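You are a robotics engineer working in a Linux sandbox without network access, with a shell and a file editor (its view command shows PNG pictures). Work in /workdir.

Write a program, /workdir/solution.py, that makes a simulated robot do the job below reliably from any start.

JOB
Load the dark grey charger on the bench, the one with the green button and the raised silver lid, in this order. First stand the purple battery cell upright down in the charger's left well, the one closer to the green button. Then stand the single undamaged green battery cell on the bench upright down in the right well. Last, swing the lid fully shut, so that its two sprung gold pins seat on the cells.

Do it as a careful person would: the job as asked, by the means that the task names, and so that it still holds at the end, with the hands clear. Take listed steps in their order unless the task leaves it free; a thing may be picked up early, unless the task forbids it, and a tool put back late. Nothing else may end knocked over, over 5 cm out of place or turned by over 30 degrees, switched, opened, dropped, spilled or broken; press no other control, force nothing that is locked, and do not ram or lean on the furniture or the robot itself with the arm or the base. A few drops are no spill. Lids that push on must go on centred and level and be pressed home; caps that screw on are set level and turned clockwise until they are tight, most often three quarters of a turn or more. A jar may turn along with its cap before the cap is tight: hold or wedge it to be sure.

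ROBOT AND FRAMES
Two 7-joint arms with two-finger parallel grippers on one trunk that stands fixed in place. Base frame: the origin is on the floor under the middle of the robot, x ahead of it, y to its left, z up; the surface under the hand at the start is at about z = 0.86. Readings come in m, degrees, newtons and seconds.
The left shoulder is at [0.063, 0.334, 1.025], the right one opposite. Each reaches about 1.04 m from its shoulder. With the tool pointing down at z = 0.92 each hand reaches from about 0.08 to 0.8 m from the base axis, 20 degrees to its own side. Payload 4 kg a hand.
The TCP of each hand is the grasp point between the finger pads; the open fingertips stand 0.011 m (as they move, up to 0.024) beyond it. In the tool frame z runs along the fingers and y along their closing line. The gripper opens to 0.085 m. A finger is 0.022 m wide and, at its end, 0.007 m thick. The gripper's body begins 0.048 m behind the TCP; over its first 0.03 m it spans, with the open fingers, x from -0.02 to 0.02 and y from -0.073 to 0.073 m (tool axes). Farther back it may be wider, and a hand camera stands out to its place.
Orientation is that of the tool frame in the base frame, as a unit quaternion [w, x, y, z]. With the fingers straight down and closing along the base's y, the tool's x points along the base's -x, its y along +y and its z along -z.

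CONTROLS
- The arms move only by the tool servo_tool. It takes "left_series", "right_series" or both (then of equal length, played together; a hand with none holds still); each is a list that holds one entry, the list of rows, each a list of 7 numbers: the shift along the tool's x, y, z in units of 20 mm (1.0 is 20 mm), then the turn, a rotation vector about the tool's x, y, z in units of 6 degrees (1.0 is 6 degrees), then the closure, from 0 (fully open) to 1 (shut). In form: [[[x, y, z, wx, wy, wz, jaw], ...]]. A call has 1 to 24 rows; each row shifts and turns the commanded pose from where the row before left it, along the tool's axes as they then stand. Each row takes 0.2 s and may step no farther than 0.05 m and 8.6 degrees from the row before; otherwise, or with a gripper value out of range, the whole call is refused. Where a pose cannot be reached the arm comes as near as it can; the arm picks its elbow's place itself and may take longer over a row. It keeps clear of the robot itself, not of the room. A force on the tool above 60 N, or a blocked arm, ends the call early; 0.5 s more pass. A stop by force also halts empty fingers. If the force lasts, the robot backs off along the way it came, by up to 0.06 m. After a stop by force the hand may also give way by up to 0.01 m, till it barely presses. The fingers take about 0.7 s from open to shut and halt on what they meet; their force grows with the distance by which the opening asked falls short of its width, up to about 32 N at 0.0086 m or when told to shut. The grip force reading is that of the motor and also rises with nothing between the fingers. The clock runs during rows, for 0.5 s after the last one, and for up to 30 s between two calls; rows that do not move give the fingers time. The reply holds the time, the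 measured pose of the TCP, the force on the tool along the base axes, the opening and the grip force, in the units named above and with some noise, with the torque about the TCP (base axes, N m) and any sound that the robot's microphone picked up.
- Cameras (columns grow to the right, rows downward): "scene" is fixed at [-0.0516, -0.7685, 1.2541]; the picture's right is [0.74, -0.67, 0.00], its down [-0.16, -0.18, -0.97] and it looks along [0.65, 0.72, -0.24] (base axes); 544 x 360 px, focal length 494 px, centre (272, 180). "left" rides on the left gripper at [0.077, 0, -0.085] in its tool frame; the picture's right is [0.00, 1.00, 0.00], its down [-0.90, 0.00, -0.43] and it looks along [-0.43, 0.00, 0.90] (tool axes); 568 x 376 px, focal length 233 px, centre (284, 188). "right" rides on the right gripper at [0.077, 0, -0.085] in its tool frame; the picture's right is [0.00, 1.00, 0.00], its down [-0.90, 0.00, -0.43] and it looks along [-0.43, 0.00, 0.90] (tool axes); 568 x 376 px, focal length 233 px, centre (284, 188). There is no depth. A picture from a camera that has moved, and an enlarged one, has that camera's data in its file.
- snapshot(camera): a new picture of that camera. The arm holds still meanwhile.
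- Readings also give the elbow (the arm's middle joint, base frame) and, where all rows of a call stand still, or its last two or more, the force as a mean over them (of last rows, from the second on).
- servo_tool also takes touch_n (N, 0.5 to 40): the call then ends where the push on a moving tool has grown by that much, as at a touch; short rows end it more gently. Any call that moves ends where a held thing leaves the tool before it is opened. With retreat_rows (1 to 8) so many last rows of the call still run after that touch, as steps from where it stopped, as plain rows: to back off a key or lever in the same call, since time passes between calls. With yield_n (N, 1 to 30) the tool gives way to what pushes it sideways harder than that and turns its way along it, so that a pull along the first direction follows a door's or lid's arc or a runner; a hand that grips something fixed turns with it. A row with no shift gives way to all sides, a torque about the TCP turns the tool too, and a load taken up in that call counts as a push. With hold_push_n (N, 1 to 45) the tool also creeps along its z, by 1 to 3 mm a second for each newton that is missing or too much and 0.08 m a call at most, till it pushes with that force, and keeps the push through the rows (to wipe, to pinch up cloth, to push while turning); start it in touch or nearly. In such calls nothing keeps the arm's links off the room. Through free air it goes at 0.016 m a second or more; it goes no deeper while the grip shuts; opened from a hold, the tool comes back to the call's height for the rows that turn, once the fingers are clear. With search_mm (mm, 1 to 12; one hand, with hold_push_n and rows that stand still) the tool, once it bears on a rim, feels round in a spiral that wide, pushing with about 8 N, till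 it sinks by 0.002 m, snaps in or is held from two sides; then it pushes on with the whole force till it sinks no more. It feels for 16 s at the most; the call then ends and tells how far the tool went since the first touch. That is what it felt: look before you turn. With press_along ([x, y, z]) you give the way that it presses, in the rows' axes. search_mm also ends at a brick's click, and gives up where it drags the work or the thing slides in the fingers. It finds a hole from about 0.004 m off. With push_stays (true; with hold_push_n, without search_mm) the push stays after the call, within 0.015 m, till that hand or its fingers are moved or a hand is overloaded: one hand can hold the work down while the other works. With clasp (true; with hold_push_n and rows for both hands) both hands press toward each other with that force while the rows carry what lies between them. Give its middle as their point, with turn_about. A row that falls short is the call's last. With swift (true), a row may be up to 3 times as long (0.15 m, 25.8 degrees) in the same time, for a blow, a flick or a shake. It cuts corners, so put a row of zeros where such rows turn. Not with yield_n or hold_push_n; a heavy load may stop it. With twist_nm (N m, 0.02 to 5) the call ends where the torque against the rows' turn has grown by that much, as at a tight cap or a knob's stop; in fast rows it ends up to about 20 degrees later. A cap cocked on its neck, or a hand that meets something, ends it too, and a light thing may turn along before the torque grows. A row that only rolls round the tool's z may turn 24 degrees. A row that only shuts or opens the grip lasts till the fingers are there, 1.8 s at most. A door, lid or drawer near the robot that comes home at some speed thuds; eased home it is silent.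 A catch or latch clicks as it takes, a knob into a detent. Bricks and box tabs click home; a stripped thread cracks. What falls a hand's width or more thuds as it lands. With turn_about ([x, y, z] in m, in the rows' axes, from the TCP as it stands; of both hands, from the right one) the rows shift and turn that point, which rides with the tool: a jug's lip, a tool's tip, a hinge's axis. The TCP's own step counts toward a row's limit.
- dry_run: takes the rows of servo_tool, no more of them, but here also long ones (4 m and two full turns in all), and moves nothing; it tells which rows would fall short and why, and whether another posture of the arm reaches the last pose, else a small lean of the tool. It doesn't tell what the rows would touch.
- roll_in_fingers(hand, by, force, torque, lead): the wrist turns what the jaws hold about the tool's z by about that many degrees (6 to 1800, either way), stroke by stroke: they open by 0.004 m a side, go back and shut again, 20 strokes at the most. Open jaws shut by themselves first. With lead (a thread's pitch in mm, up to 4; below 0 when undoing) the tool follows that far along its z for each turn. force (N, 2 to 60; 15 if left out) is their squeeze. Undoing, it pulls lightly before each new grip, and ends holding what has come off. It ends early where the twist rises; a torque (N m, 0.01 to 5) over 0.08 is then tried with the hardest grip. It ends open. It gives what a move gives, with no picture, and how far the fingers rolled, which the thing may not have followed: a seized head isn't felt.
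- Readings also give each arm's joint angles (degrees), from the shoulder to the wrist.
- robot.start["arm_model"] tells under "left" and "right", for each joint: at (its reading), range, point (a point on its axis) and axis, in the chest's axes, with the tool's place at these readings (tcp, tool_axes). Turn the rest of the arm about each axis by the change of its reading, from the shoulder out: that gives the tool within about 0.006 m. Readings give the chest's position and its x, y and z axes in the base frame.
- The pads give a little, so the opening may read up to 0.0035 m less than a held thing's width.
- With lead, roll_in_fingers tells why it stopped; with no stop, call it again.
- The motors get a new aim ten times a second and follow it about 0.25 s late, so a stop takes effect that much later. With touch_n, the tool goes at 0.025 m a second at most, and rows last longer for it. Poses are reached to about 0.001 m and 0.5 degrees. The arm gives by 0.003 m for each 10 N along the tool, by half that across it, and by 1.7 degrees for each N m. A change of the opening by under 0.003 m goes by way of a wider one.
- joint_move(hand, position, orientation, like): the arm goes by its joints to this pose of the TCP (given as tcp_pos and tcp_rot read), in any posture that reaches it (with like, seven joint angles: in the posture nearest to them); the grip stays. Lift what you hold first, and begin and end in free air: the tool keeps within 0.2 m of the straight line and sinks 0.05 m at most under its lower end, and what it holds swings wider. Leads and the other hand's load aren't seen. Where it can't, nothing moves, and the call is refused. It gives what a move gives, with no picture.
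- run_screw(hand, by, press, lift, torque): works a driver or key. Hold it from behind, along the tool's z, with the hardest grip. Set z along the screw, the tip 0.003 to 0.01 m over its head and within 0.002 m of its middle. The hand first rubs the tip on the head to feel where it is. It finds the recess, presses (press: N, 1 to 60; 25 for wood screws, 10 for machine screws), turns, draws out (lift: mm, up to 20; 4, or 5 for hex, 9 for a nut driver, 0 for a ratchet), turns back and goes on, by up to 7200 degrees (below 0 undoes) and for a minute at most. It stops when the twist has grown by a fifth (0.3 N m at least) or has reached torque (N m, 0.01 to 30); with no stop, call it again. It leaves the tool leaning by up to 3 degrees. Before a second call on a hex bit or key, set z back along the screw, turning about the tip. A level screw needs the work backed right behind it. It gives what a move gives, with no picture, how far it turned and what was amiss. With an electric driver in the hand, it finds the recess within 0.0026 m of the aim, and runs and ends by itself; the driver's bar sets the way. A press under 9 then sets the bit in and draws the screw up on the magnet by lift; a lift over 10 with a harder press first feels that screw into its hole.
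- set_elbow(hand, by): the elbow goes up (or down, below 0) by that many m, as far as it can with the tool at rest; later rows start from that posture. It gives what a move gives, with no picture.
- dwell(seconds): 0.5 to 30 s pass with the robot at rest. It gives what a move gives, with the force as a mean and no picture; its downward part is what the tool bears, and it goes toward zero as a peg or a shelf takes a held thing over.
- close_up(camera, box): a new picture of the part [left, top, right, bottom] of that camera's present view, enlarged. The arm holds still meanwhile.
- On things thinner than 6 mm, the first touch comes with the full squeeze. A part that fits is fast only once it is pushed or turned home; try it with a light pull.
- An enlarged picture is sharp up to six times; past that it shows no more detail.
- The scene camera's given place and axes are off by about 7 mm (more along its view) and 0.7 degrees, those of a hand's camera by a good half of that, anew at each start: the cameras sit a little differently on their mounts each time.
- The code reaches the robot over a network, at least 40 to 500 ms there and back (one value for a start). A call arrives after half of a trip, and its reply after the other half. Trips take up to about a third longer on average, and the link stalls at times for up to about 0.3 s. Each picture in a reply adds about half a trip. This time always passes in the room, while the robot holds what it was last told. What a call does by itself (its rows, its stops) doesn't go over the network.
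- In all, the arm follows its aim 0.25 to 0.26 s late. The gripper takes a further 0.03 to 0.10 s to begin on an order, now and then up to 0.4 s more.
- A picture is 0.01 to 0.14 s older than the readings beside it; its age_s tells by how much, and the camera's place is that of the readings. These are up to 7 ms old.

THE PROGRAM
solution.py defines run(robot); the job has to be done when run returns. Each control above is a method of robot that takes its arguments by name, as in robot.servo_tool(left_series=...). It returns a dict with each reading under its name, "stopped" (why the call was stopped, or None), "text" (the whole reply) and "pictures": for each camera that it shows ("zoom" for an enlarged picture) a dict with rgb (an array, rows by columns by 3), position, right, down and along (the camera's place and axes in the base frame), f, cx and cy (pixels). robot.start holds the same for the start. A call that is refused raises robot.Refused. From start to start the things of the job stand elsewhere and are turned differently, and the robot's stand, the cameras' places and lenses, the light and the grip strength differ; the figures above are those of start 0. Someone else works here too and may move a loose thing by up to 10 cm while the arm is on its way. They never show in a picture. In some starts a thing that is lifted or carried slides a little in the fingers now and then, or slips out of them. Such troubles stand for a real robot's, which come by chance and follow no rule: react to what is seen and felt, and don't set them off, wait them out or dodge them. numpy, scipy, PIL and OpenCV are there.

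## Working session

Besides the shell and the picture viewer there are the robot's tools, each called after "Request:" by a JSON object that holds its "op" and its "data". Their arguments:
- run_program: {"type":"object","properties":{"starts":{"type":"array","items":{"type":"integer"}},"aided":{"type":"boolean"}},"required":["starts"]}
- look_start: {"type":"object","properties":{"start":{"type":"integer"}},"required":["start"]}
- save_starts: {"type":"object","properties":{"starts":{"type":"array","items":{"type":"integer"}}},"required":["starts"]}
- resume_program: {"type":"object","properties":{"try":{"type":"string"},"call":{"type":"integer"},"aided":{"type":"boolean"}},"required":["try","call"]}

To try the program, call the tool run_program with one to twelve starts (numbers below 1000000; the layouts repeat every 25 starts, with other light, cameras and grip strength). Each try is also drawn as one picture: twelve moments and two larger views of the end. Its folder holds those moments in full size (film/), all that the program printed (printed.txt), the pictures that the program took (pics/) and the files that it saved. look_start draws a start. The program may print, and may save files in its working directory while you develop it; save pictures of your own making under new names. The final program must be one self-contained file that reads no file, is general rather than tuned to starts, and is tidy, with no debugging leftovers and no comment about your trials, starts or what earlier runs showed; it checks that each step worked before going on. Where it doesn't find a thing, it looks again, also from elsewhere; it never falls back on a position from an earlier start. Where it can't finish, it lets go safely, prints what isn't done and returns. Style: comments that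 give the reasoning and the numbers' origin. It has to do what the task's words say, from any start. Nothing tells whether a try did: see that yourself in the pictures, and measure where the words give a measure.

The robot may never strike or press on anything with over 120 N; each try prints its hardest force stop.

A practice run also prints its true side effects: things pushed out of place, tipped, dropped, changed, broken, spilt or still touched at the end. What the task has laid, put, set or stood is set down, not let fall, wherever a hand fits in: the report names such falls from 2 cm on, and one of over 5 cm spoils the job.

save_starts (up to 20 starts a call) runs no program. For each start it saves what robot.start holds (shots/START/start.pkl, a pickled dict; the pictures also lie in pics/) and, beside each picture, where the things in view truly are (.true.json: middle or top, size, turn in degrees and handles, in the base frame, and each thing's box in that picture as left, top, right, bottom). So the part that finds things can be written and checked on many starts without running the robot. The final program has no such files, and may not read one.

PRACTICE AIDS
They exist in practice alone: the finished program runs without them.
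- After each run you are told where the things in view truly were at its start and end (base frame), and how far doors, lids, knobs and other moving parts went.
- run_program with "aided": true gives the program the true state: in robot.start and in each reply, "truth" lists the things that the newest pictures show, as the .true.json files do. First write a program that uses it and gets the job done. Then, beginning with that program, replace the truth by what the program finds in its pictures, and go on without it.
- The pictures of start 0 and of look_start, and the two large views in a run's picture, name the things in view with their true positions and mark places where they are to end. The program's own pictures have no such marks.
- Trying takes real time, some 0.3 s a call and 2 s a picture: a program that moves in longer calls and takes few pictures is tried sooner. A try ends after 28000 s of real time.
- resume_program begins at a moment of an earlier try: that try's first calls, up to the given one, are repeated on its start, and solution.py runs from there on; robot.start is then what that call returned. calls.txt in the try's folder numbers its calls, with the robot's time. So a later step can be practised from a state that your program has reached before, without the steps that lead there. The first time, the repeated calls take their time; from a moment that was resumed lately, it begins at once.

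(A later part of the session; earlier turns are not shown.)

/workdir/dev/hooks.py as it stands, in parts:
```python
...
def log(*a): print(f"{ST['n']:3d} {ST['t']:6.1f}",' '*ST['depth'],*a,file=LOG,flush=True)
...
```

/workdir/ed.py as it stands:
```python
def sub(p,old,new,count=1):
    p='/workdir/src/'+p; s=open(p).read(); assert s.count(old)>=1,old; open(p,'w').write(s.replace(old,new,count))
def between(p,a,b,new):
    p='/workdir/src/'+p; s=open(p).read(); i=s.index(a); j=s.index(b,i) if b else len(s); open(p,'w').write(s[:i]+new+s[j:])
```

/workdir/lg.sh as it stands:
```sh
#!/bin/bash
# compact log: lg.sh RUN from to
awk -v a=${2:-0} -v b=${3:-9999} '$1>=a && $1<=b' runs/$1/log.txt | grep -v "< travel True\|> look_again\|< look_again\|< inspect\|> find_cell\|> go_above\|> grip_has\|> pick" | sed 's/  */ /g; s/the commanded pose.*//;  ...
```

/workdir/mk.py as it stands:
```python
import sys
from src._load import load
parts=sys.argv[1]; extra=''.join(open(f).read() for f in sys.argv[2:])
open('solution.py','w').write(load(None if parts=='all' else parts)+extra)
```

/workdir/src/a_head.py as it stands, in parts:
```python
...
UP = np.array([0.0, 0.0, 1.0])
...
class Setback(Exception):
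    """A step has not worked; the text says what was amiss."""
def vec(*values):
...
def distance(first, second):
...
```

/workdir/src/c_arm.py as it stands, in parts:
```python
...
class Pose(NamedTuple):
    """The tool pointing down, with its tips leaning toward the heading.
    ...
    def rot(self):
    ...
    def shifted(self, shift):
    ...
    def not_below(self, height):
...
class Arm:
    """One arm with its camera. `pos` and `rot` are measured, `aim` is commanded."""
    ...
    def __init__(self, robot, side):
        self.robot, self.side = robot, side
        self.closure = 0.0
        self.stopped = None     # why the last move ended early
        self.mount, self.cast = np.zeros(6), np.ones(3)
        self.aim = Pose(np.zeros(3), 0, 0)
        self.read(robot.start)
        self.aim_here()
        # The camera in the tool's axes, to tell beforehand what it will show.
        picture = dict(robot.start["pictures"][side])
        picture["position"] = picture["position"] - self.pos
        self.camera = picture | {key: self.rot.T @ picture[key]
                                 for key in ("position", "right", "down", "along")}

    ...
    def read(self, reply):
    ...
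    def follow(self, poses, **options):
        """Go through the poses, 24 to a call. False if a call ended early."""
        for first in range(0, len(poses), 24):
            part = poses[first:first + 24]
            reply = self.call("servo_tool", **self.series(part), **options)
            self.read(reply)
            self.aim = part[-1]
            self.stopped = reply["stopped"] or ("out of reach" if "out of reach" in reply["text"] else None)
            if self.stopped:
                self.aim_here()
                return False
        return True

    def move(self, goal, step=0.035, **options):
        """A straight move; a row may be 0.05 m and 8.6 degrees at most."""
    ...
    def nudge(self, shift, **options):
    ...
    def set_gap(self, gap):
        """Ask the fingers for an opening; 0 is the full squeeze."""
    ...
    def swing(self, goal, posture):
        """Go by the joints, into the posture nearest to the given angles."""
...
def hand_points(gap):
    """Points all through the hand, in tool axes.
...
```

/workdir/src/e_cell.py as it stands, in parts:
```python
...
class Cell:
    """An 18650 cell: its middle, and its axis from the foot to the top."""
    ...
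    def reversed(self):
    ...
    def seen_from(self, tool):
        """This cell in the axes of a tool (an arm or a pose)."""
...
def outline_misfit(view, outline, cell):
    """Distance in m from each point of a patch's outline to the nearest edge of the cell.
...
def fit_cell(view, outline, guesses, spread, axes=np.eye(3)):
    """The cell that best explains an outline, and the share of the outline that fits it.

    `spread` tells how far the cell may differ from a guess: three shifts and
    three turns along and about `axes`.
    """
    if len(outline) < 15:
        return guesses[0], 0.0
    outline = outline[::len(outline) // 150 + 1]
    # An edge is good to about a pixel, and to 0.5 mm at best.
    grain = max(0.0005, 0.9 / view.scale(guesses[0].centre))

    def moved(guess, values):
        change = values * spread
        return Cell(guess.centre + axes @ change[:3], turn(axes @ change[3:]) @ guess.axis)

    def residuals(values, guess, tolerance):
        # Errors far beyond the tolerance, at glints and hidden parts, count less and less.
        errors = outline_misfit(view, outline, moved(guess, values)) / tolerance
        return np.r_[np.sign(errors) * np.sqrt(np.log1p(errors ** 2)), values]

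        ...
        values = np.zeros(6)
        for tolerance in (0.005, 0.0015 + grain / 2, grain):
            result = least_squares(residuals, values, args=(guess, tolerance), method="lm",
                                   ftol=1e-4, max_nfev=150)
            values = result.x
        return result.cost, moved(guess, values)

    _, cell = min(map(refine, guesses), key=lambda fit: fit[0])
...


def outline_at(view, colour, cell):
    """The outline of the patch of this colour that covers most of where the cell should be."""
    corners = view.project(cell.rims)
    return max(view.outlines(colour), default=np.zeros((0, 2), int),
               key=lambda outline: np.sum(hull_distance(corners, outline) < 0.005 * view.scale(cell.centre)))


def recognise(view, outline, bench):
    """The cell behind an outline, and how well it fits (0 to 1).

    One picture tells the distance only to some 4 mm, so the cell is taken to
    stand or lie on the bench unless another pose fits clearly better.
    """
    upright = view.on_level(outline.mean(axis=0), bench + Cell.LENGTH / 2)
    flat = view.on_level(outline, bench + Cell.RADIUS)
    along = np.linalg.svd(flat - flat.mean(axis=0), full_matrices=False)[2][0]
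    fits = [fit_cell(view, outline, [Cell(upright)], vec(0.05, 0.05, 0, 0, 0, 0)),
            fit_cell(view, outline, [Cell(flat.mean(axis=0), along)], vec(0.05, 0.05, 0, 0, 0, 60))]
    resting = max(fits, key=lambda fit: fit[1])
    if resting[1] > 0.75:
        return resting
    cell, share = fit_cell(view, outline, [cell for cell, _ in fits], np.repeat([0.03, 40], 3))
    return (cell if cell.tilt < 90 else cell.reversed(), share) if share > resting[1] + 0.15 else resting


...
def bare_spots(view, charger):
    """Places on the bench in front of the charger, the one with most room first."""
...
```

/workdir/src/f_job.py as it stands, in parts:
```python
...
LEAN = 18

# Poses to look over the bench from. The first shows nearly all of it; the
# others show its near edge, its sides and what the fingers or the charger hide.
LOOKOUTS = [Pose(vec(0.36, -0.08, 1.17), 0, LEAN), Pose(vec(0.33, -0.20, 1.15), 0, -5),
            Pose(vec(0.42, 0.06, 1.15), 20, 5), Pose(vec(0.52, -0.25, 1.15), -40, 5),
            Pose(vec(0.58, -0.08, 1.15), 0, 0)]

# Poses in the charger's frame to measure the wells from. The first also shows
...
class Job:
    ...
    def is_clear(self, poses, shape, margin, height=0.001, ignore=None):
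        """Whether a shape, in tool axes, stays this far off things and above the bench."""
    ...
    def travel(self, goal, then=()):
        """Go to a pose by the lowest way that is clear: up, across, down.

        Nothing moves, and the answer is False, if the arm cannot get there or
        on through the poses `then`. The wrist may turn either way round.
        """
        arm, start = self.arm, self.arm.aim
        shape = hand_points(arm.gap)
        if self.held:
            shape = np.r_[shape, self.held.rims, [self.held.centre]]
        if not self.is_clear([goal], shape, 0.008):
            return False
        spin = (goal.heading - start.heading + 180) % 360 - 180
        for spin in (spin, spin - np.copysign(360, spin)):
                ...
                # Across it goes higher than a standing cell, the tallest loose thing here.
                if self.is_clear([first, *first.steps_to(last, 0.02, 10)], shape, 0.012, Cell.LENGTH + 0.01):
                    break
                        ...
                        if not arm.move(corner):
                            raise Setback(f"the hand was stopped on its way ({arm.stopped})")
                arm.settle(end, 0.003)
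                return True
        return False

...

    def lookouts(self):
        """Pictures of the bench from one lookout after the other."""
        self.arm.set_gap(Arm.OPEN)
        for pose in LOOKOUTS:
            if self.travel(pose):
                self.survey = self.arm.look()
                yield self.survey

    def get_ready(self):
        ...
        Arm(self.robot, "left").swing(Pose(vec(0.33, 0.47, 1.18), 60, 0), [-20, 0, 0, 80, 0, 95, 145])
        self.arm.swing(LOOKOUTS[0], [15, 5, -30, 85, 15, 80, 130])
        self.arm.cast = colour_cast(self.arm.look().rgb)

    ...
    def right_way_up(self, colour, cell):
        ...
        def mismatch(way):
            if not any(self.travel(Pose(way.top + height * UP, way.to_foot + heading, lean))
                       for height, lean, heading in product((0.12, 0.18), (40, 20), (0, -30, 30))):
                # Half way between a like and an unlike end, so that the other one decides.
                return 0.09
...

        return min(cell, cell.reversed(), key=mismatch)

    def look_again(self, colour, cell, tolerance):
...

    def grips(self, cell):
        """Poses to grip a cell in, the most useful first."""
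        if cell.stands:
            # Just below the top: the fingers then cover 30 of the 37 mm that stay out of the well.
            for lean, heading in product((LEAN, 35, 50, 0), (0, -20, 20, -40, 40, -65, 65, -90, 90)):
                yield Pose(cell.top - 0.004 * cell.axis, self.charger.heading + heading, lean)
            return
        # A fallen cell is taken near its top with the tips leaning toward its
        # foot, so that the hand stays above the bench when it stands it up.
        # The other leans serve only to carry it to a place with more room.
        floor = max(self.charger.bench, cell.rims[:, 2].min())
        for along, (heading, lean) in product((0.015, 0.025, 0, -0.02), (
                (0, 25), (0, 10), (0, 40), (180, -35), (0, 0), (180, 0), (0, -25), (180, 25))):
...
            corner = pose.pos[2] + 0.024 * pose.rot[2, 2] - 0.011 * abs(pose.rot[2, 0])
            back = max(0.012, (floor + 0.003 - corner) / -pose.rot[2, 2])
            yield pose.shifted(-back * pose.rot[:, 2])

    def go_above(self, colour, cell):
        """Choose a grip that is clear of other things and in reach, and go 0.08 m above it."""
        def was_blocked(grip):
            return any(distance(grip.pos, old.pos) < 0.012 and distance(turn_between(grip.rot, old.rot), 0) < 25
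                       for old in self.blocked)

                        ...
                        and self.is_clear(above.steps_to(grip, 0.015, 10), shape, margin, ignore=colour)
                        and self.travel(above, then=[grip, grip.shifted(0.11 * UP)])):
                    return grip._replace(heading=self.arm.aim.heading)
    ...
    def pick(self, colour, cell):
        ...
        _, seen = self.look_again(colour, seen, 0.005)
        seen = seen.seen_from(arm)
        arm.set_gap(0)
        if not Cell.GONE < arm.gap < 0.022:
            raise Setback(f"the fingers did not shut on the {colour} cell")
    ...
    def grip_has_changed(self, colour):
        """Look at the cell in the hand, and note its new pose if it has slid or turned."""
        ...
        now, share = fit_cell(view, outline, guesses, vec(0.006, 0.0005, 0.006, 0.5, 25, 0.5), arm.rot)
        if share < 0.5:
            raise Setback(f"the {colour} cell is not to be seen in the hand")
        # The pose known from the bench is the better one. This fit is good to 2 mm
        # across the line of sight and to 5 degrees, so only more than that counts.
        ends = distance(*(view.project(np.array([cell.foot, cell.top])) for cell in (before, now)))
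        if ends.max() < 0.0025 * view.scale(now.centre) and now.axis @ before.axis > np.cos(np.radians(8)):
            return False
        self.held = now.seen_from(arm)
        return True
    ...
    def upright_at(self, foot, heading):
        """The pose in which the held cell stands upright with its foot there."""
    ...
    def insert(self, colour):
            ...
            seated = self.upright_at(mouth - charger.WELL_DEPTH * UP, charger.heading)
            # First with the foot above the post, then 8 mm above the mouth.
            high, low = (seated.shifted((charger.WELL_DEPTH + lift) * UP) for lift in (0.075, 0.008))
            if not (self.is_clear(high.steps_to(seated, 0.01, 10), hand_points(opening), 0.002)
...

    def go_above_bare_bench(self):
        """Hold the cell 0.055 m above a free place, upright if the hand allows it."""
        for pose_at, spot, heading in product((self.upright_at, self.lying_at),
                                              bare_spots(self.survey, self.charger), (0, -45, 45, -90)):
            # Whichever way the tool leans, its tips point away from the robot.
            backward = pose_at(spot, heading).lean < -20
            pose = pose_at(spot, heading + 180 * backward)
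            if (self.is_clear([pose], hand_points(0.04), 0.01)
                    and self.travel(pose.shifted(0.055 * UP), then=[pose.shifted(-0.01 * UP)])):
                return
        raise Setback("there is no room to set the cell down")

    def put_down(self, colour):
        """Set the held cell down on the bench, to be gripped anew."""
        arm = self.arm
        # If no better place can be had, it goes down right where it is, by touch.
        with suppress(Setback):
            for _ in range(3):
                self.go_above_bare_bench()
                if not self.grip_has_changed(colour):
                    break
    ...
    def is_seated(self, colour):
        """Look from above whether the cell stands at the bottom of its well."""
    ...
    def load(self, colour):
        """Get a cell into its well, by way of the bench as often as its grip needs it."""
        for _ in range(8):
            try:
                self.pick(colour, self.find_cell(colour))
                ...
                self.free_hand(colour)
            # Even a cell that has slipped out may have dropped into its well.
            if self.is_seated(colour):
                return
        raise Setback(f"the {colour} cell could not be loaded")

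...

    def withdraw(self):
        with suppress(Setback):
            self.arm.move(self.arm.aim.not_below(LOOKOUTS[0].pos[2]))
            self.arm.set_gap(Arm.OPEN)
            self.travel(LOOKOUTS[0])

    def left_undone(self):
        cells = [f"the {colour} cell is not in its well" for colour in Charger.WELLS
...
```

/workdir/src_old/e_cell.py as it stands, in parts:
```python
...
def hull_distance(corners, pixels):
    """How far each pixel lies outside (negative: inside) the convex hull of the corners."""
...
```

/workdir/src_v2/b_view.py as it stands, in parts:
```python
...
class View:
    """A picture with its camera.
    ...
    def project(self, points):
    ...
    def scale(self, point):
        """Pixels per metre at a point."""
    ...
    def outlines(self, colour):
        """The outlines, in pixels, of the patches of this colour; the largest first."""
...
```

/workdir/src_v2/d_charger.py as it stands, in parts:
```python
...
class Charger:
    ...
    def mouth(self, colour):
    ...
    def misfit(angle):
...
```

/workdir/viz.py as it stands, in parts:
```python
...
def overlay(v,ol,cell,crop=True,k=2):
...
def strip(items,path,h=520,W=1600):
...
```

```bash
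cd /workdir && python3 - <<'E'
from ed import *
e,f,c='e_cell.py','f_job.py','c_arm.py'
sub(c,'''            self.stopped = reply["stopped"] or ("out of reach" if "out of reach" in reply["text"] else None)
            if self.stopped:
''','''            if reply["stopped"] or "out of reach" in reply["text"]:
''')
sub(c,'''        self.stopped = None     # why the last move ended early
''','')
sub(f,'''                            raise Setback(f"the hand was stopped on its way ({arm.stopped})")
''','''                            lost = self.held and arm.gap < Cell.GONE
                            raise Setback("the cell slipped out" if lost else "the hand was stopped on its way")
''')
between(e,'def outline_at','def recognise','''def outline_at(view, colour, cell):
    """The outlines of all patches of this colour on the cell's place; a glint may part them."""
    corners = view.project(cell.rims)
    return np.concatenate([np.zeros((0, 2), int), *(outline for outline in view.outlines(colour)
                                                    if hull_distance(corners, outline).min() < 0)])


''')
sub(e,'''    outline = outline[::len(outline) // 150 + 1]
''','''    sample = outline[::len(outline) // 150 + 1]
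''')
sub(e,'errors = outline_misfit(view, outline, moved','errors = outline_misfit(view, sample, moved')
sub(e,'''    return cell, np.mean(np.abs(outline_misfit(view, outline, cell)) < 1.4 * grain)
''','''    fitting = np.sum(np.abs(outline_misfit(view, outline, cell)) < 1.4 * grain)
    # Glints make the outline longer than the way round the cell; that is no misfit.
    way_round = cv2.arcLength(cv2.convexHull(view.project(cell.rims).astype(np.float32)), True)
    return cell, min(1.0, fitting / min(len(outline), way_round))
''')
sub(f,'''# Poses to look over the bench from. The first shows nearly all of it; the
# others show its near edge, its sides and what the fingers or the charger hide.
LOOKOUTS = [Pose(vec(0.36, -0.08, 1.17), 0, LEAN), Pose(vec(0.33, -0.20, 1.15), 0, -5),
            Pose(vec(0.42, 0.06, 1.15), 20, 5), Pose(vec(0.52, -0.25, 1.15), -40, 5),
            Pose(vec(0.58, -0.08, 1.15), 0, 0)]
''','''# From here the camera shows nearly all of the bench, and with these joint
# angles (elbow up and out) the wrist can turn any way on its way down.
HOME, HOME_POSTURE = Pose(vec(0.36, -0.08, 1.17), 0, LEAN), [24, 2, -28, 84, 15, 83, 128]

# The other lookouts show its near edge, its sides and what the fingers or the charger hide.
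LOOKOUTS = [HOME, Pose(vec(0.33, -0.20, 1.15), 0, -5), Pose(vec(0.42, 0.06, 1.15), 20, 5),
            Pose(vec(0.52, -0.25, 1.15), -40, 5), Pose(vec(0.58, -0.08, 1.15), 0, 0)]
''')
sub(f,'''    def lookouts(self):
        """Pictures of the bench from one lookout after the other."""
        self.arm.set_gap(Arm.OPEN)
        for pose in LOOKOUTS:
            if self.travel(pose):
''','''    def go_home(self):
        """Back over the middle of the bench, with the joints unwound."""
        if not self.travel(HOME):
            self.arm.move(self.arm.aim.not_below(HOME.pos[2]))
        self.arm.swing(HOME, HOME_POSTURE)

    def lookouts(self):
        """Pictures of the bench from one lookout after the other."""
        self.go_home()
        self.arm.set_gap(Arm.OPEN)
        for pose in LOOKOUTS:
            if pose is HOME or self.travel(pose):
''')
sub(f,'self.arm.swing(LOOKOUTS[0], [15, 5, -30, 85, 15, 80, 130])','self.arm.swing(HOME, HOME_POSTURE)')
sub(f,'''            if not any(self.travel(Pose(way.top + height * UP, way.to_foot + heading, lean))
                       for height, lean, heading in product((0.12, 0.18), (40, 20), (0, -30, 30))):
''','''            self.go_home()
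            beyond = way.top + 0.02 * way.axis
            if not any(self.travel(Pose(beyond + height * UP, way.to_foot + heading, lean))
                       for height, lean, heading in product((0.11, 0.18), (20, 0), (0, -35, 35))):
''')
sub(f,'''        return min(cell, cell.reversed(), key=mismatch)
''','''        cell = min(cell, cell.reversed(), key=mismatch)
        self.go_home()
        return cell
''')
between(f,'    def grips(self','    def go_above(self','''    def grips(self, cell):
        """Poses to grip a cell in, the most useful first."""
        if cell.stands:
            # Just below the top, the fingers cover 30 of the 37 mm that stay out of
            # the well. The higher grip is for a cell that stands against something.
            for depth, lean, heading in product((0.004, -0.007), (LEAN, 35, 50, 0),
                                                (0, -20, 20, -40, 40, -65, 65, -90, 90)):
                yield Pose(cell.top - depth * cell.axis, self.charger.heading + heading, lean)
            return
        # A fallen cell is taken near its top, with the tips leaning back toward
        # its foot: a quarter turn forward then stands it up with the hand above
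        # the bench. The other grips only serve to lay it where that one is in reach;
        # if they are askew, the fingers turn the cell as they shut.
        to_stand = product((0.02, 0.01), [180], (-35, -25, -45))
        to_carry = ((along, side + skew, lean) for skew, along, lean, side in product(
            (0, -25, 25), (0, 0.022, -0.022), (0, -30, 30), (0, 180)))
        floor = max(self.charger.bench, cell.rims[:, 2].min())
        for along, heading, lean in (*to_stand, *to_carry):
            pose = Pose(cell.centre + along * cell.axis, cell.to_foot + heading, lean)
            # Draw back till the fingertips' lowest corner is 3 mm above what it lies on.
            corner = pose.pos[2] + 0.024 * pose.rot[2, 2] - 0.011 * abs(pose.rot[2, 0])
            yield pose.shifted((floor + 0.003 - corner) / pose.rot[2, 2] * pose.rot[:, 2])

''')
sub(f,'then=[grip, grip.shifted(0.11 * UP)]','then=[grip]')
sub(f,'''        seen = seen.seen_from(arm)
        arm.set_gap(0)
''','''        if not cell.stands:
            # The pads hold a lying cell only if they reach right down to the bench.
            arm.set_gap(0.028)
            arm.nudge(-0.008 * UP, step=0.002, touch_n=2)
        seen = seen.seen_from(arm)
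        arm.set_gap(0)
''')
sub(f,'''        if share < 0.5:
            raise Setback(f"the {colour} cell is not to be seen in the hand")
        # The pose known from the bench is the better one. This fit is good to 2 mm
        # across the line of sight and to 5 degrees, so only more than that counts.
        ends = distance(*(view.project(np.array([cell.foot, cell.top])) for cell in (before, now)))
        if ends.max() < 0.0025 * view.scale(now.centre) and now.axis @ before.axis > np.cos(np.radians(8)):
            return False
''','''        # The pose known from the bench is the better one. A good fit here is right to 2 mm
        # across the line of sight and to 5 degrees, so only more than that counts.
        ends = distance(*(view.project(np.array([cell.foot, cell.top])) for cell in (before, now)))
        slid = ends.max() > 0.0025 * view.scale(now.centre)
        turned = now.axis @ before.axis < np.cos(np.radians(8))
        if share < 0.6 or not (slid or turned):
            return False
''')
between(f,'    def go_above_bare_bench','    def put_down','''    def go_above_bare_bench(self):
        """Hold the cell 0.055 m above a free place, upright if the hand allows it."""
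        lean = self.upright_at(np.zeros(3), 0).lean
        # A heading of -45 degrees runs round the shoulder, so the wrist can lean either
        # way along it. A cell laid down with its top that way can be stood up next.
        ways = [(self.upright_at, 0 if lean > -30 else 180), (self.lying_at, 0 if lean > 0 else 180)]
        # Leaning far back, the camera would see the upright cell only end on.
        for (pose_at, side), heading, spot in product(ways if lean > -30 else ways[::-1], (-45, -15, -75),
                                                      bare_spots(self.survey, self.charger)):
            pose = pose_at(spot, heading + side)
            if (self.is_clear([pose], hand_points(0.04), 0.01)
                    and self.travel(pose.shifted(0.055 * UP), then=[pose.shifted(-0.01 * UP)])):
                return
        raise Setback("there is no room to set the cell down")

''')
sub(f,'''        with suppress(Setback):
            for _ in range(3):
                self.go_above_bare_bench()''','''        with suppress(Setback):
            self.grip_has_changed(colour)
            for _ in range(3):
                self.go_above_bare_bench()''') if False else None
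sub(f,'        for _ in range(8):\n','        for _ in range(10):\n')
sub(f,'''            # Even a cell that has slipped out may have dropped into its well.
            if self.is_seated(colour):
                return
''','''            # Even a cell that has slipped out near its well may have dropped into it.
            cell = self.cells.get(colour)
            if cell and distance(cell.centre, self.charger.mouth(colour)) < 0.1 and self.is_seated(colour):
                return
''')
between(f,'    def withdraw','    def left_undone','''    def withdraw(self):
        with suppress(Setback):
            self.arm.move(self.arm.aim.not_below(HOME.pos[2]))
            self.arm.set_gap(Arm.OPEN)
            self.travel(HOME)

''')
E
cat > t_refit.py <<'E'
import sys,pickle
from viz import *
from src._load import load as L
exec(L('abcde'))
np.set_printoptions(precision=1,suppress=True,linewidth=200)
it=[]
for run in sys.argv[1:]:
    for n,p,cast,m,ol,c,a,s,sp,tr in pickle.load(open(f'runs/{run}/fits.pkl','rb')):
        if np.allclose(sp,[.01,.01,0,0,0,10]):
            v=View(p,m,cast); g=Cell(c,a); col=min((k for k in tr if 'battery' in k),key=lambda k:distance(np.array(tr[k]['centre']),c)).split()[0]
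            o=outline_at(v,col,g); c2,s2=fit_cell(v,o,[Cell(c+[.002,.001,0],a)],sp)
            if s<0.85 or s2<0.85:
                print(run,n,round(s,2),round(s2,2),(c2.centre-tr[col+' battery cell']['centre'])*1000); it.append((f'{n} {s2:.2f}',overlay(v,o,c2)))
strip(it[:12],'pics/m.png',360)
E
python3 t_refit.py 017_start54 017_start56 017_start57
```

```text
017_start54 184 0.7 1.0 [-0.6 -1.2 -0.1]
017_start54 266 0.47 0.79 [ 1.  -0.1 -0.1]
017_start54 296 0.46 0.86 [ 1.1 -0.4 -0.1]
017_start54 328 0.5 0.91 [ 1.3 -0.3 -0.1]
017_start54 352 0.84 0.96 [ 0.2 -0.1 -0.1]
017_start54 364 0.59 0.65 [ 0.8 -0.6 -0.1]
017_start56 162 0.81 0.92 [ 0.6 -0.6 -0.1]
017_start56 313 0.82 1.0 [-0.4 -1.2  0.3]
017_start57 36 0.84 1.0 [-0.5  0.1  0.5]
017_start57 84 0.55 0.82 [ 0.5 -1.   0.1]
017_start57 131 0.62 0.62 [ 0.4 -2.   0.1]
017_start57 184 0.9 0.79 [ 2.5 -0.2  0.1]
017_start57 291 0.6 0.94 [-1.1  0.5  0.1]
017_start57 301 0.79 0.97 [-0.1 -0.5  0.1]
017_start57 344 0.84 0.85 [-0.7  0.   0.5]
```

View /workdir/pics/m.png

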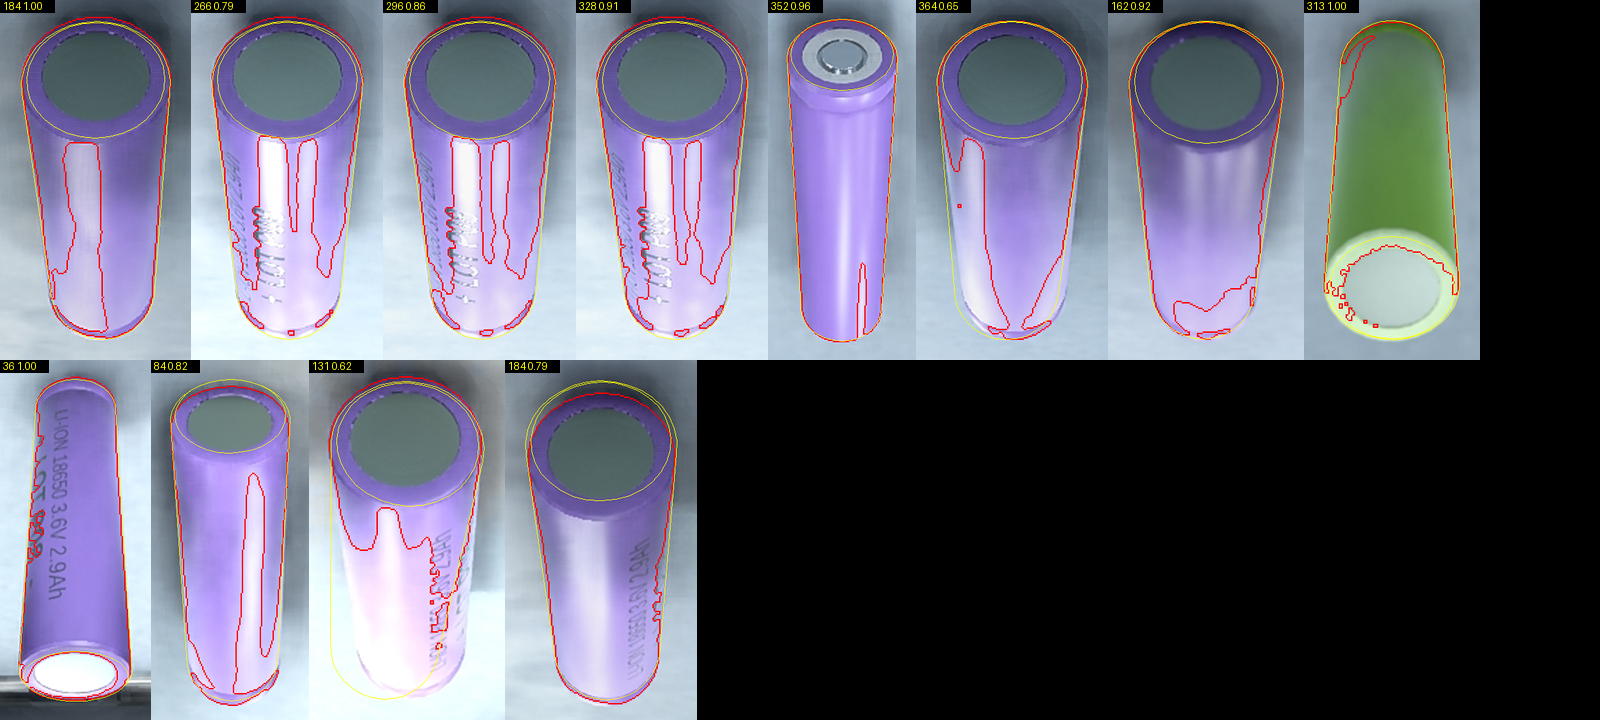

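```bash
cd /workdir && python3 - <<'E'
from ed import *
f='f_job.py'
sub(f,'''        shape = hand_points(arm.gap)
        if self.held:
            shape = np.r_[shape, self.held.rims, [self.held.centre]]
''','''        shape, margin = hand_points(arm.gap), 0.012
        if self.held:
            # A held cell gets more room, since it may slide on the way.
            shape, margin = np.r_[shape, self.held.rims, [self.held.centre]], 0.025
''')
sub(f,'shape, 0.012, Cell.LENGTH','shape, margin, Cell.LENGTH')
sub(f,'for lift in (0.075, 0.008)','for lift in (0.09, 0.008)')
sub(f,'# First with the foot above the post, then','# First with the foot 30 mm higher than the post, then')
s=open('dev/drop.py').read().replace("(0,0.8)","(0,0.5)"); open('dev/drop.py','w').write(s)
E
python3 mk.py all dev/hooks.py dev/drop.py
cat > sm.sh <<'E'
#!/bin/bash
for r in "$@"; do echo "== $r"; grep "Setback\|left the\|< go_above\|relief\|> let_go\|DROP\|< grip_has_changed True\|search\|Error\|cpu" runs/$r/log.txt | sed 's/  */ /g; s/the commanded pose.*//' | grep -v "! insert\|! pick" | cut -c1-110; done
E
chmod +x sm.sh
```

```text
(no output)
```

Request:
{"op": "run_program", "data": {"starts": [54,56,57,58], "aided": true}}

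```text
start 54: the program ran to its end; ended at 1059 s after 639 calls; force stops 0; side effects: none; picture: runs/020_start54/film.png
truly, at the start (base frame, m): purple battery cell middle [0.521, 0.14, 0.892], turned -155.0 degrees; left charger well top [0.68, -0.055, 0.872], turned 180.0 degrees; green battery cell middle [0.476, -0.099, 0.892], turned 38.0 degrees; right charger well top [0.68, -0.095, 0.872], turned 180.0 degrees; charger lid middle [0.767, -0.075, 1.004], turned to 100.0 degrees (shut 0.0, open 100.0); charger start button middle [0.655, 0.034, 0.904], slid to -0.0 (shut 0.0, open 0.004); charger mode switch middle [0.712, 0.021, 0.912], turned to 0.0 degrees (shut -60.0, open 60.0); sponge middle [0.4, -0.57, 0.976]
truly, at the end (base frame, m): purple battery cell middle [0.681, -0.055, 0.904], turned -121.0 degrees; left charger well top [0.68, -0.055, 0.872], turned 180.0 degrees; green battery cell middle [0.681, -0.095, 0.904], turned 98.0 degrees; right charger well top [0.68, -0.095, 0.872], turned 180.0 degrees; charger lid middle [0.699, -0.075, 0.954], turned to -0.0 degrees (shut 0.0, open 100.0); module tray middle [0.562, 0.558, 0.87], turned 180.0 degrees; charger start button middle [0.655, 0.034, 0.904], slid to -0.0 (shut 0.0, open 0.004); charger mode switch middle [0.712, 0.021, 0.912], turned to 0.0 degrees (shut -60.0, open 60.0)
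truly, parts that move: charger lid turns from 0 (shut) to 100 (open) degrees: 100 at the start, -0 to 100 on the way, -0 at the end; charger start button slides from 0 (shut) to 4 (open) mm: -0 at the start, -0 to -0 on the way, -0 at the end; charger mode switch turns from -60 (shut) to 60 (open) degrees: 0 at the start, 0 to 0 on the way, 0 at the end; charger right contact pin slides from 0 (shut) to 4 (open) mm: -0 at the start, -0 to 2.4 on the way, 2.4 at the end; charger left contact pin slides from 0 (shut) to 4 (open) mm: -0 at the start, -0 to 2.5 on the way, 2.4 at the end; scan button slides from 0 (shut) to 4 (open) mm: -0 at the start, -0 to -0 on the way, -0 at the end
Trying again: the purple cell slipped out.
Trying again: the purple cell needs another grip.
Trying again: the purple cell needs another grip.
Trying again: the purple cell needs another grip.
Trying again: the purple cell needs another grip.
Trying again: the green cell slipped out.
Trying again: the green cell needs another grip.
Trying again: the green cell needs another grip.
Trying again: the green cell needs another grip.
Trying again: the green cell needs another grip.
Trying again: the green cell needs another grip.
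Done: both cells are in their wells and the lid is latched.

start 56: the program ran to its end; ended at 1246 s after 679 calls; force stops 0; side effects: none; picture: runs/020_start56/film.png
truly, at the start (base frame, m): purple battery cell middle [0.446, -0.005, 0.892], turned 67.0 degrees; left charger well top [0.63, -0.105, 0.872], turned 180.0 degrees; green battery cell middle [0.535, -0.226, 0.892], turned 80.0 degrees; right charger well top [0.63, -0.145, 0.872], turned 180.0 degrees; charger lid middle [0.717, -0.125, 1.004], turned to 100.0 degrees (shut 0.0, open 100.0); charger start button middle [0.605, -0.016, 0.904], slid to -0.0 (shut 0.0, open 0.004); charger mode switch middle [0.662, -0.029, 0.912], turned to 0.0 degrees (shut -60.0, open 60.0); marker pen middle [0.68, 0.197, 0.869], turned -96.0 degrees
truly, at the end (base frame, m): purple battery cell middle [0.629, -0.106, 0.904], turned -125.0 degrees; left charger well top [0.63, -0.105, 0.872], turned 180.0 degrees; green battery cell middle [0.454, -0.047, 0.892], turned 89.0 degrees; right charger well top [0.63, -0.145, 0.872], turned 180.0 degrees; charger lid middle [0.717, -0.125, 1.004], turned to 100.0 degrees (shut 0.0, open 100.0); module tray middle [0.512, 0.407, 0.87], turned 180.0 degrees; charger start button middle [0.605, -0.016, 0.904], slid to -0.0 (shut 0.0, open 0.004); charger left contact pin middle [0.706, -0.105, 1.026], slid to -0.0 (shut 0.0, open 0.004); charger right contact pin middle [0.706, -0.145, 1.026], slid to -0.0 (shut 0.0, open 0.004); charger mode switch middle [0.662, -0.029, 0.912], turned to 0.0 degrees (shut -60.0, open 60.0); kitchen scale tare button middle [0.659, 0.502, 0.879], slid to -0.0 (shut 0.0, open 0.002)
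truly, parts that move: charger lid turns from 0 (shut) to 100 (open) degrees: 100 at the start, 100 to 100 on the way, 100 at the end; charger start button slides from 0 (shut) to 4 (open) mm: -0 at the start, -0 to -0 on the way, -0 at the end; charger mode switch turns from -60 (shut) to 60 (open) degrees: 0 at the start, 0 to 0 on the way, 0 at the end; kitchen scale tare button slides from 0 (shut) to 2 (open) mm: -0 at the start, -0 to -0 on the way, -0 at the end; charger left contact pin slides from 0 (shut) to 4 (open) mm: -0 at the start, -0 to -0 on the way, -0 at the end; charger right contact pin slides from 0 (shut) to 4 (open) mm: -0 at the start, -0 to -0 on the way, -0 at the end; scan button slides from 0 (shut) to 4 (open) mm: -0 at the start, -0 to -0 on the way, -0 at the end
Trying again: the purple cell slipped out.
Trying again: the purple cell needs another grip.
Trying again: the hand was stopped on its way.
Trying again: the hand was stopped on its way.
Trying again: the purple cell needs another grip.
Trying again: the purple cell needs another grip.
Trying again: the purple cell needs another grip.
Trying again: the green cell slipped out.
Trying again: the green cell needs another grip.
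Trying again: the green cell needs another grip.
Trying again: the hand was stopped on its way.
Trying again: the green cell needs another grip.
Trying again: the hand was stopped on its way.
Trying again: the hand was stopped on its way.
Trying again: the green cell needs another grip.
Trying again: the green cell needs another grip.
Trying again: the green cell needs another grip.
Giving up, as the green cell could not be loaded. Not done: the green cell is not in its well; the lid is not shut.

start 57: the program ran to its end; ended at 410 s after 317 calls; force stops 0; side effects: none; picture: runs/020_start57/film.png
truly, at the start (base frame, m): purple battery cell middle [0.498, 0.026, 0.892], turned -56.0 degrees; left charger well top [0.68, -0.055, 0.872], turned -180.0 degrees; green battery cell middle [0.332, -0.068, 0.892], turned 132.0 degrees; right charger well top [0.68, -0.095, 0.872], turned -180.0 degrees; charger lid middle [0.767, -0.075, 1.004], turned to 100.0 degrees (shut 0.0, open 100.0); charger start button middle [0.655, 0.034, 0.904], slid to -0.0 (shut 0.0, open 0.004); charger mode switch middle [0.712, 0.021, 0.912], turned to 0.0 degrees (shut -60.0, open 60.0)
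truly, at the end (base frame, m): purple battery cell middle [0.68, -0.054, 0.905], turned 74.0 degrees; left charger well top [0.68, -0.055, 0.872], turned -180.0 degrees; green battery cell middle [0.68, -0.095, 0.904], turned -121.0 degrees; right charger well top [0.68, -0.095, 0.872], turned -180.0 degrees; charger lid middle [0.699, -0.075, 0.954], turned to -0.0 degrees (shut 0.0, open 100.0); module tray middle [0.562, 0.471, 0.87], turned -180.0 degrees; charger start button middle [0.655, 0.034, 0.904], slid to -0.0 (shut 0.0, open 0.004); charger mode switch middle [0.712, 0.021, 0.912], turned to 0.0 degrees (shut -60.0, open 60.0)
truly, parts that move: charger lid turns from 0 (shut) to 100 (open) degrees: 100 at the start, -0 to 100 on the way, -0 at the end; charger start button slides from 0 (shut) to 4 (open) mm: -0 at the start, -0 to -0 on the way, -0 at the end; charger mode switch turns from -60 (shut) to 60 (open) degrees: 0 at the start, 0 to 0 on the way, 0 at the end; charger right contact pin slides from 0 (shut) to 4 (open) mm: -0 at the start, -0 to 2.5 on the way, 2.4 at the end; charger left contact pin slides from 0 (shut) to 4 (open) mm: -0 at the start, -0 to 2.5 on the way, 2.4 at the end
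Trying again: the purple cell slipped out.
Trying again: the purple cell needs another grip.
Trying again: the purple cell did not go into its well.
Trying again: the green cell slipped out.
Trying again: the green cell needs another grip.
Done: both cells are in their wells and the lid is latched.

start 58: the program ran to its end; ended at 1000 s after 532 calls; force stops 0; side effects: none; picture: runs/020_start58/film.png
truly, at the start (base frame, m): purple battery cell middle [0.611, -0.044, 0.892], turned 151.0 degrees; left charger well top [0.68, -0.055, 0.872], turned 180.0 degrees; green battery cell middle [0.554, -0.165, 0.892], turned -90.0 degrees; right charger well top [0.68, -0.095, 0.872], turned 180.0 degrees; charger lid middle [0.767, -0.075, 1.004], turned to 100.0 degrees (shut 0.0, open 100.0); tin lid middle [0.58, -0.55, 1.068], turned -90.0 degrees; sponge middle [0.4, -0.57, 0.976]; quarantine tin middle [0.58, -0.55, 1.014], turned -90.0 degrees; charger start button middle [0.655, 0.034, 0.904], slid to -0.0 (shut 0.0, open 0.004); charger mode switch middle [0.712, 0.021, 0.912], turned to 0.0 degrees (shut -60.0, open 60.0)
truly, at the end (base frame, m): purple battery cell middle [0.681, -0.055, 0.904], turned -70.0 degrees; left charger well top [0.68, -0.055, 0.872], turned 180.0 degrees; green battery cell middle [0.68, -0.095, 0.904], turned 52.0 degrees; right charger well top [0.68, -0.095, 0.872], turned 180.0 degrees; charger lid middle [0.699, -0.075, 0.954], turned to -0.0 degrees (shut 0.0, open 100.0); module tray middle [0.522, 0.41, 0.87], turned 180.0 degrees; charger start button middle [0.655, 0.034, 0.904], slid to -0.0 (shut 0.0, open 0.004); charger mode switch middle [0.712, 0.021, 0.912], turned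 to 0.0 degrees (shut -60.0, open 60.0)
truly, parts that move: charger lid turns from 0 (shut) to 100 (open) degrees: 100 at the start, -0 to 100 on the way, -0 at the end; charger start button slides from 0 (shut) to 4 (open) mm: -0 at the start, -0 to -0 on the way, -0 at the end; charger mode switch turns from -60 (shut) to 60 (open) degrees: 0 at the start, 0 to 0 on the way, 0 at the end; charger right contact pin slides from 0 (shut) to 4 (open) mm: -0 at the start, -0 to 2.4 on the way, 2.4 at the end; charger left contact pin slides from 0 (shut) to 4 (open) mm: -0 at the start, -0 to 2.4 on the way, 2.4 at the end; scan button slides from 0 (shut) to 4 (open) mm: -0 at the start, -0 to -0 on the way, -0 at the end
Trying again: the purple cell slipped out.
Trying again: the hand was stopped on its way.
Trying again: the hand was stopped on its way.
Trying again: the hand was stopped on its way.
Trying again: the hand was stopped on its way.
Trying again: the hand was stopped on its way.
Trying again: the purple cell needs another grip.
Trying again: the green cell slipped out.
Trying again: the hand was stopped on its way.
Trying again: the hand was stopped on its way.
Trying again: the hand was stopped on its way.
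Trying again: the hand was stopped on its way.
Trying again: the hand was stopped on its way.
Trying again: the green cell needs another grip.
Done: both cells are in their wells and the lid is latched.
```

```bash
cd /workdir; ./sm.sh 020_start54 | head -34; ./lg.sh 020_start58 50 100 190 | head -50
```

```text
== 020_start54
 31 33.3 relief 0.004
 34 37.4 < go_above Pose([521.4 139.9 920.8],0,18)
 43 48.6 DROP at row 2 of 8 Pose([ 580.8 66.9 1024.9],0,18)
 45 52.6 ! grip_has_changed Setback('the purple cell slipped out')
 73 84.5 relief 0.302
 83 112.4 relief 0.014
102 127.8 < go_above Pose([529.6 156.2 886.8],-423,0)
117 153.7 > let_go purple 0.04
138 200.2 relief 0.014
145 227.6 relief 0.35
151 236.4 < go_above Pose([442.7 -16.5 889.2],-1125,-25)
162 250.6 servo {} [ 439.8 -16.8 1007. ] F [-0.7 -0.2 1. ] 0.0 stopped in row 1 (right hand): the held thing l
162 250.6 ! travel Setback('the cell slipped out')
182 277.5 relief 0.33
188 303.3 relief 0.02
197 319.9 < go_above Pose([503. -2. 888.8],-1678,-35)
208 334.1 servo {} [ 500.9 -2.3 1017.9] F [ 0.2 0.5 -0.4] 0.0 stopped in row 4 (right hand): the held thing le
208 334.1 ! travel Setback('the cell slipped out')
226 374.7 relief 0.019
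235 390.0 relief 0.325
244 424.7 < go_above Pose([487.5 46. 888.8],-2407,-35)
260 452.7 > let_go purple 0.04
274 468.6 relief 0.007
277 472.7 < go_above Pose([ 504.6 -198.2 920.8],-2160,18)
292 496.5 > let_go purple 0.026
308 513.4 relief 0.006
311 517.5 < go_above Pose([477. -99.2 920.8],-2159,18)
319 527.9 DROP at row 1 of 6 Pose([ 545. -98.4 1044.7],-2160,18)
322 532.5 ! grip_has_changed Setback('the green cell slipped out')
346 561.3 relief 0.011
352 571.3 relief 0.333
360 584.7 < go_above Pose([ 568.8 -108.7 886.8],-2348,0)
371 599.8 servo {} [ 421.3 -156.1 972. ] F [ 0.2 -0.3 -1. ] 0.0 stopped in row 1 (right hand): the held thing 
 55 69.9 > inspect purple Cell([590.4 -42.2 867.7] ax [100. -9. 0.] tilt 90.0)
 55 69.9 > travel Pose([590.4 -42.2 998.6],0,18)
 59 74.0 fit Cell([567.2 -41.4 891.1] ax [ 0. 0. 100.] tilt 0.0) 0.52 err [-24.8 2.6 22.1] tilt 90
 59 74.0 fit Cell([590.8 -43.5 867.7] ax [100. -9. 0.] tilt 90.0) 1.00 err [-1.2 0.5 -1.3] tilt 90
 59 74.0 > right_way_up purple Cell([590.8 -43.5 867.7] ax [100. -9. 0.] tilt 90.0)
 59 74.0 > travel Pose([ 360. -80. 1170.],0,18)
 63 81.1 > travel Pose([643.1 -48.1 977.7],175,20)
 63 81.1 < travel False
 63 81.1 > travel Pose([643.1 -48.1 977.7],140,20)
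 63 81.1 < travel False
 63 81.1 > travel Pose([643.1 -48.1 977.7],210,20)
 64 81.1 dry: row 5, 6, 7 (row 5: joint 6 at its end (1 is at the shoulder); short by 0.024 m and 10.0 degrees; no 
 65 81.1 dry: row 5, 6, 7, 8, 9, 10 (row 5: joint 6, 7 at its end (1 is at the shoulder); short by 0.035 m and 23.0
 65 81.1 < travel False
 65 81.1 > travel Pose([643.1 -48.1 977.7],175,0)
 66 81.1 dry: row 4, 5, 6, 7, 8 (row 4: joint 6, 7 at its end (1 is at the shoulder); short by 0.02 m and 10.0 degr
 71 91.6 fit Cell([591.1 -43.9 867.7] ax [100. -9. 0.] tilt 90.0) 1.00 err [-0.9 0.1 -1.3] tilt 90
 71 91.6 relief 0.196
 71 91.6 > travel Pose([ 360. -80. 1170.],0,18)
 75 102.2 servo {} [ 367.8 -75.8 1165.5] F [-0.8 0.3 0.5] 0.0852 right hand out of reach, approached as far as the arm can: row 2 (row 2: the arm would meet the robot's body; short by 0.011 
 75 102.2 ! travel Setback('the hand was stopped on its way')
 75 102.2 ! right_way_up Setback('the hand was stopped on its way')
 75 102.2 ! find_cell Setback('the hand was stopped on its way')
 75 102.2 > free_hand purple
 76 103.4 > is_seated purple
 76 103.4 > travel Pose([ 679.4 -54.6 1021.6],-0,18)
 79 106.9 fit Cell([679.4 -54.6 903.1] ax [ 0. 0. 100.] tilt 0.0) 0.00 err [ 87.4 -10.6 34.1] tilt 90
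 79 106.9 < is_seated False
 79 106.9 > travel Pose([ 360. -80. 1170.],0,18)
 84 128.0 > inspect purple Cell([588.9 -42.5 867.7] ax [100. -9. -0.] tilt 90.0)
 84 128.0 > travel Pose([588.9 -42.5 998.6],0,18)
 88 132.8 fit Cell([567.4 -41.4 891.1] ax [ 0. 0. 100.] tilt 0.0) 0.53 err [-24.6 2.6 22.1] tilt 90
 88 132.8 fit Cell([591. -43.5 867.7] ax [100. -9. -0.] tilt 90.0) 1.00 err [-1. 0.5 -1.3] tilt 90
 88 132.8 > right_way_up purple Cell([591. -43.5 867.7] ax [100. -9. -0.] tilt 90.0)
 88 132.8 > travel Pose([ 360. -80. 1170.],0,18)
 92 141.3 > travel Pose([643.3 -48.1 977.7],175,20)
 92 141.3 < travel False
 92 141.3 > travel Pose([643.3 -48.1 977.7],140,20)
 92 141.3 < travel False
 92 141.3 > travel Pose([643.3 -48.1 977.7],210,20)
 93 141.3 dry: row 5, 6, 7 (row 5: joint 6 at its end (1 is at the shoulder); short by 0.024 m and 10.0 degrees; no 
 94 141.3 dry: row 5, 6, 7, 8, 9, 10 (row 5: joint 6, 7 at its end (1 is at the shoulder); short by 0.035 m and 23.0
 94 141.3 < travel False
 94 141.3 > travel Pose([643.3 -48.1 977.7],175,0)
 95 141.3 dry: row 4, 5, 6, 7, 8 (row 4: joint 6, 7 at its end (1 is at the shoulder); short by 0.02 m and 10.0 degr
100 153.2 fit Cell([591.4 -43.9 867.7] ax [100. -9. -0.] tilt 90.0) 1.00 err [-0.6 0.1 -1.3] tilt 90
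100 153.2 relief 0.199
100 153.2 > travel Pose([ 360. -80. 1170.],0,18)
```

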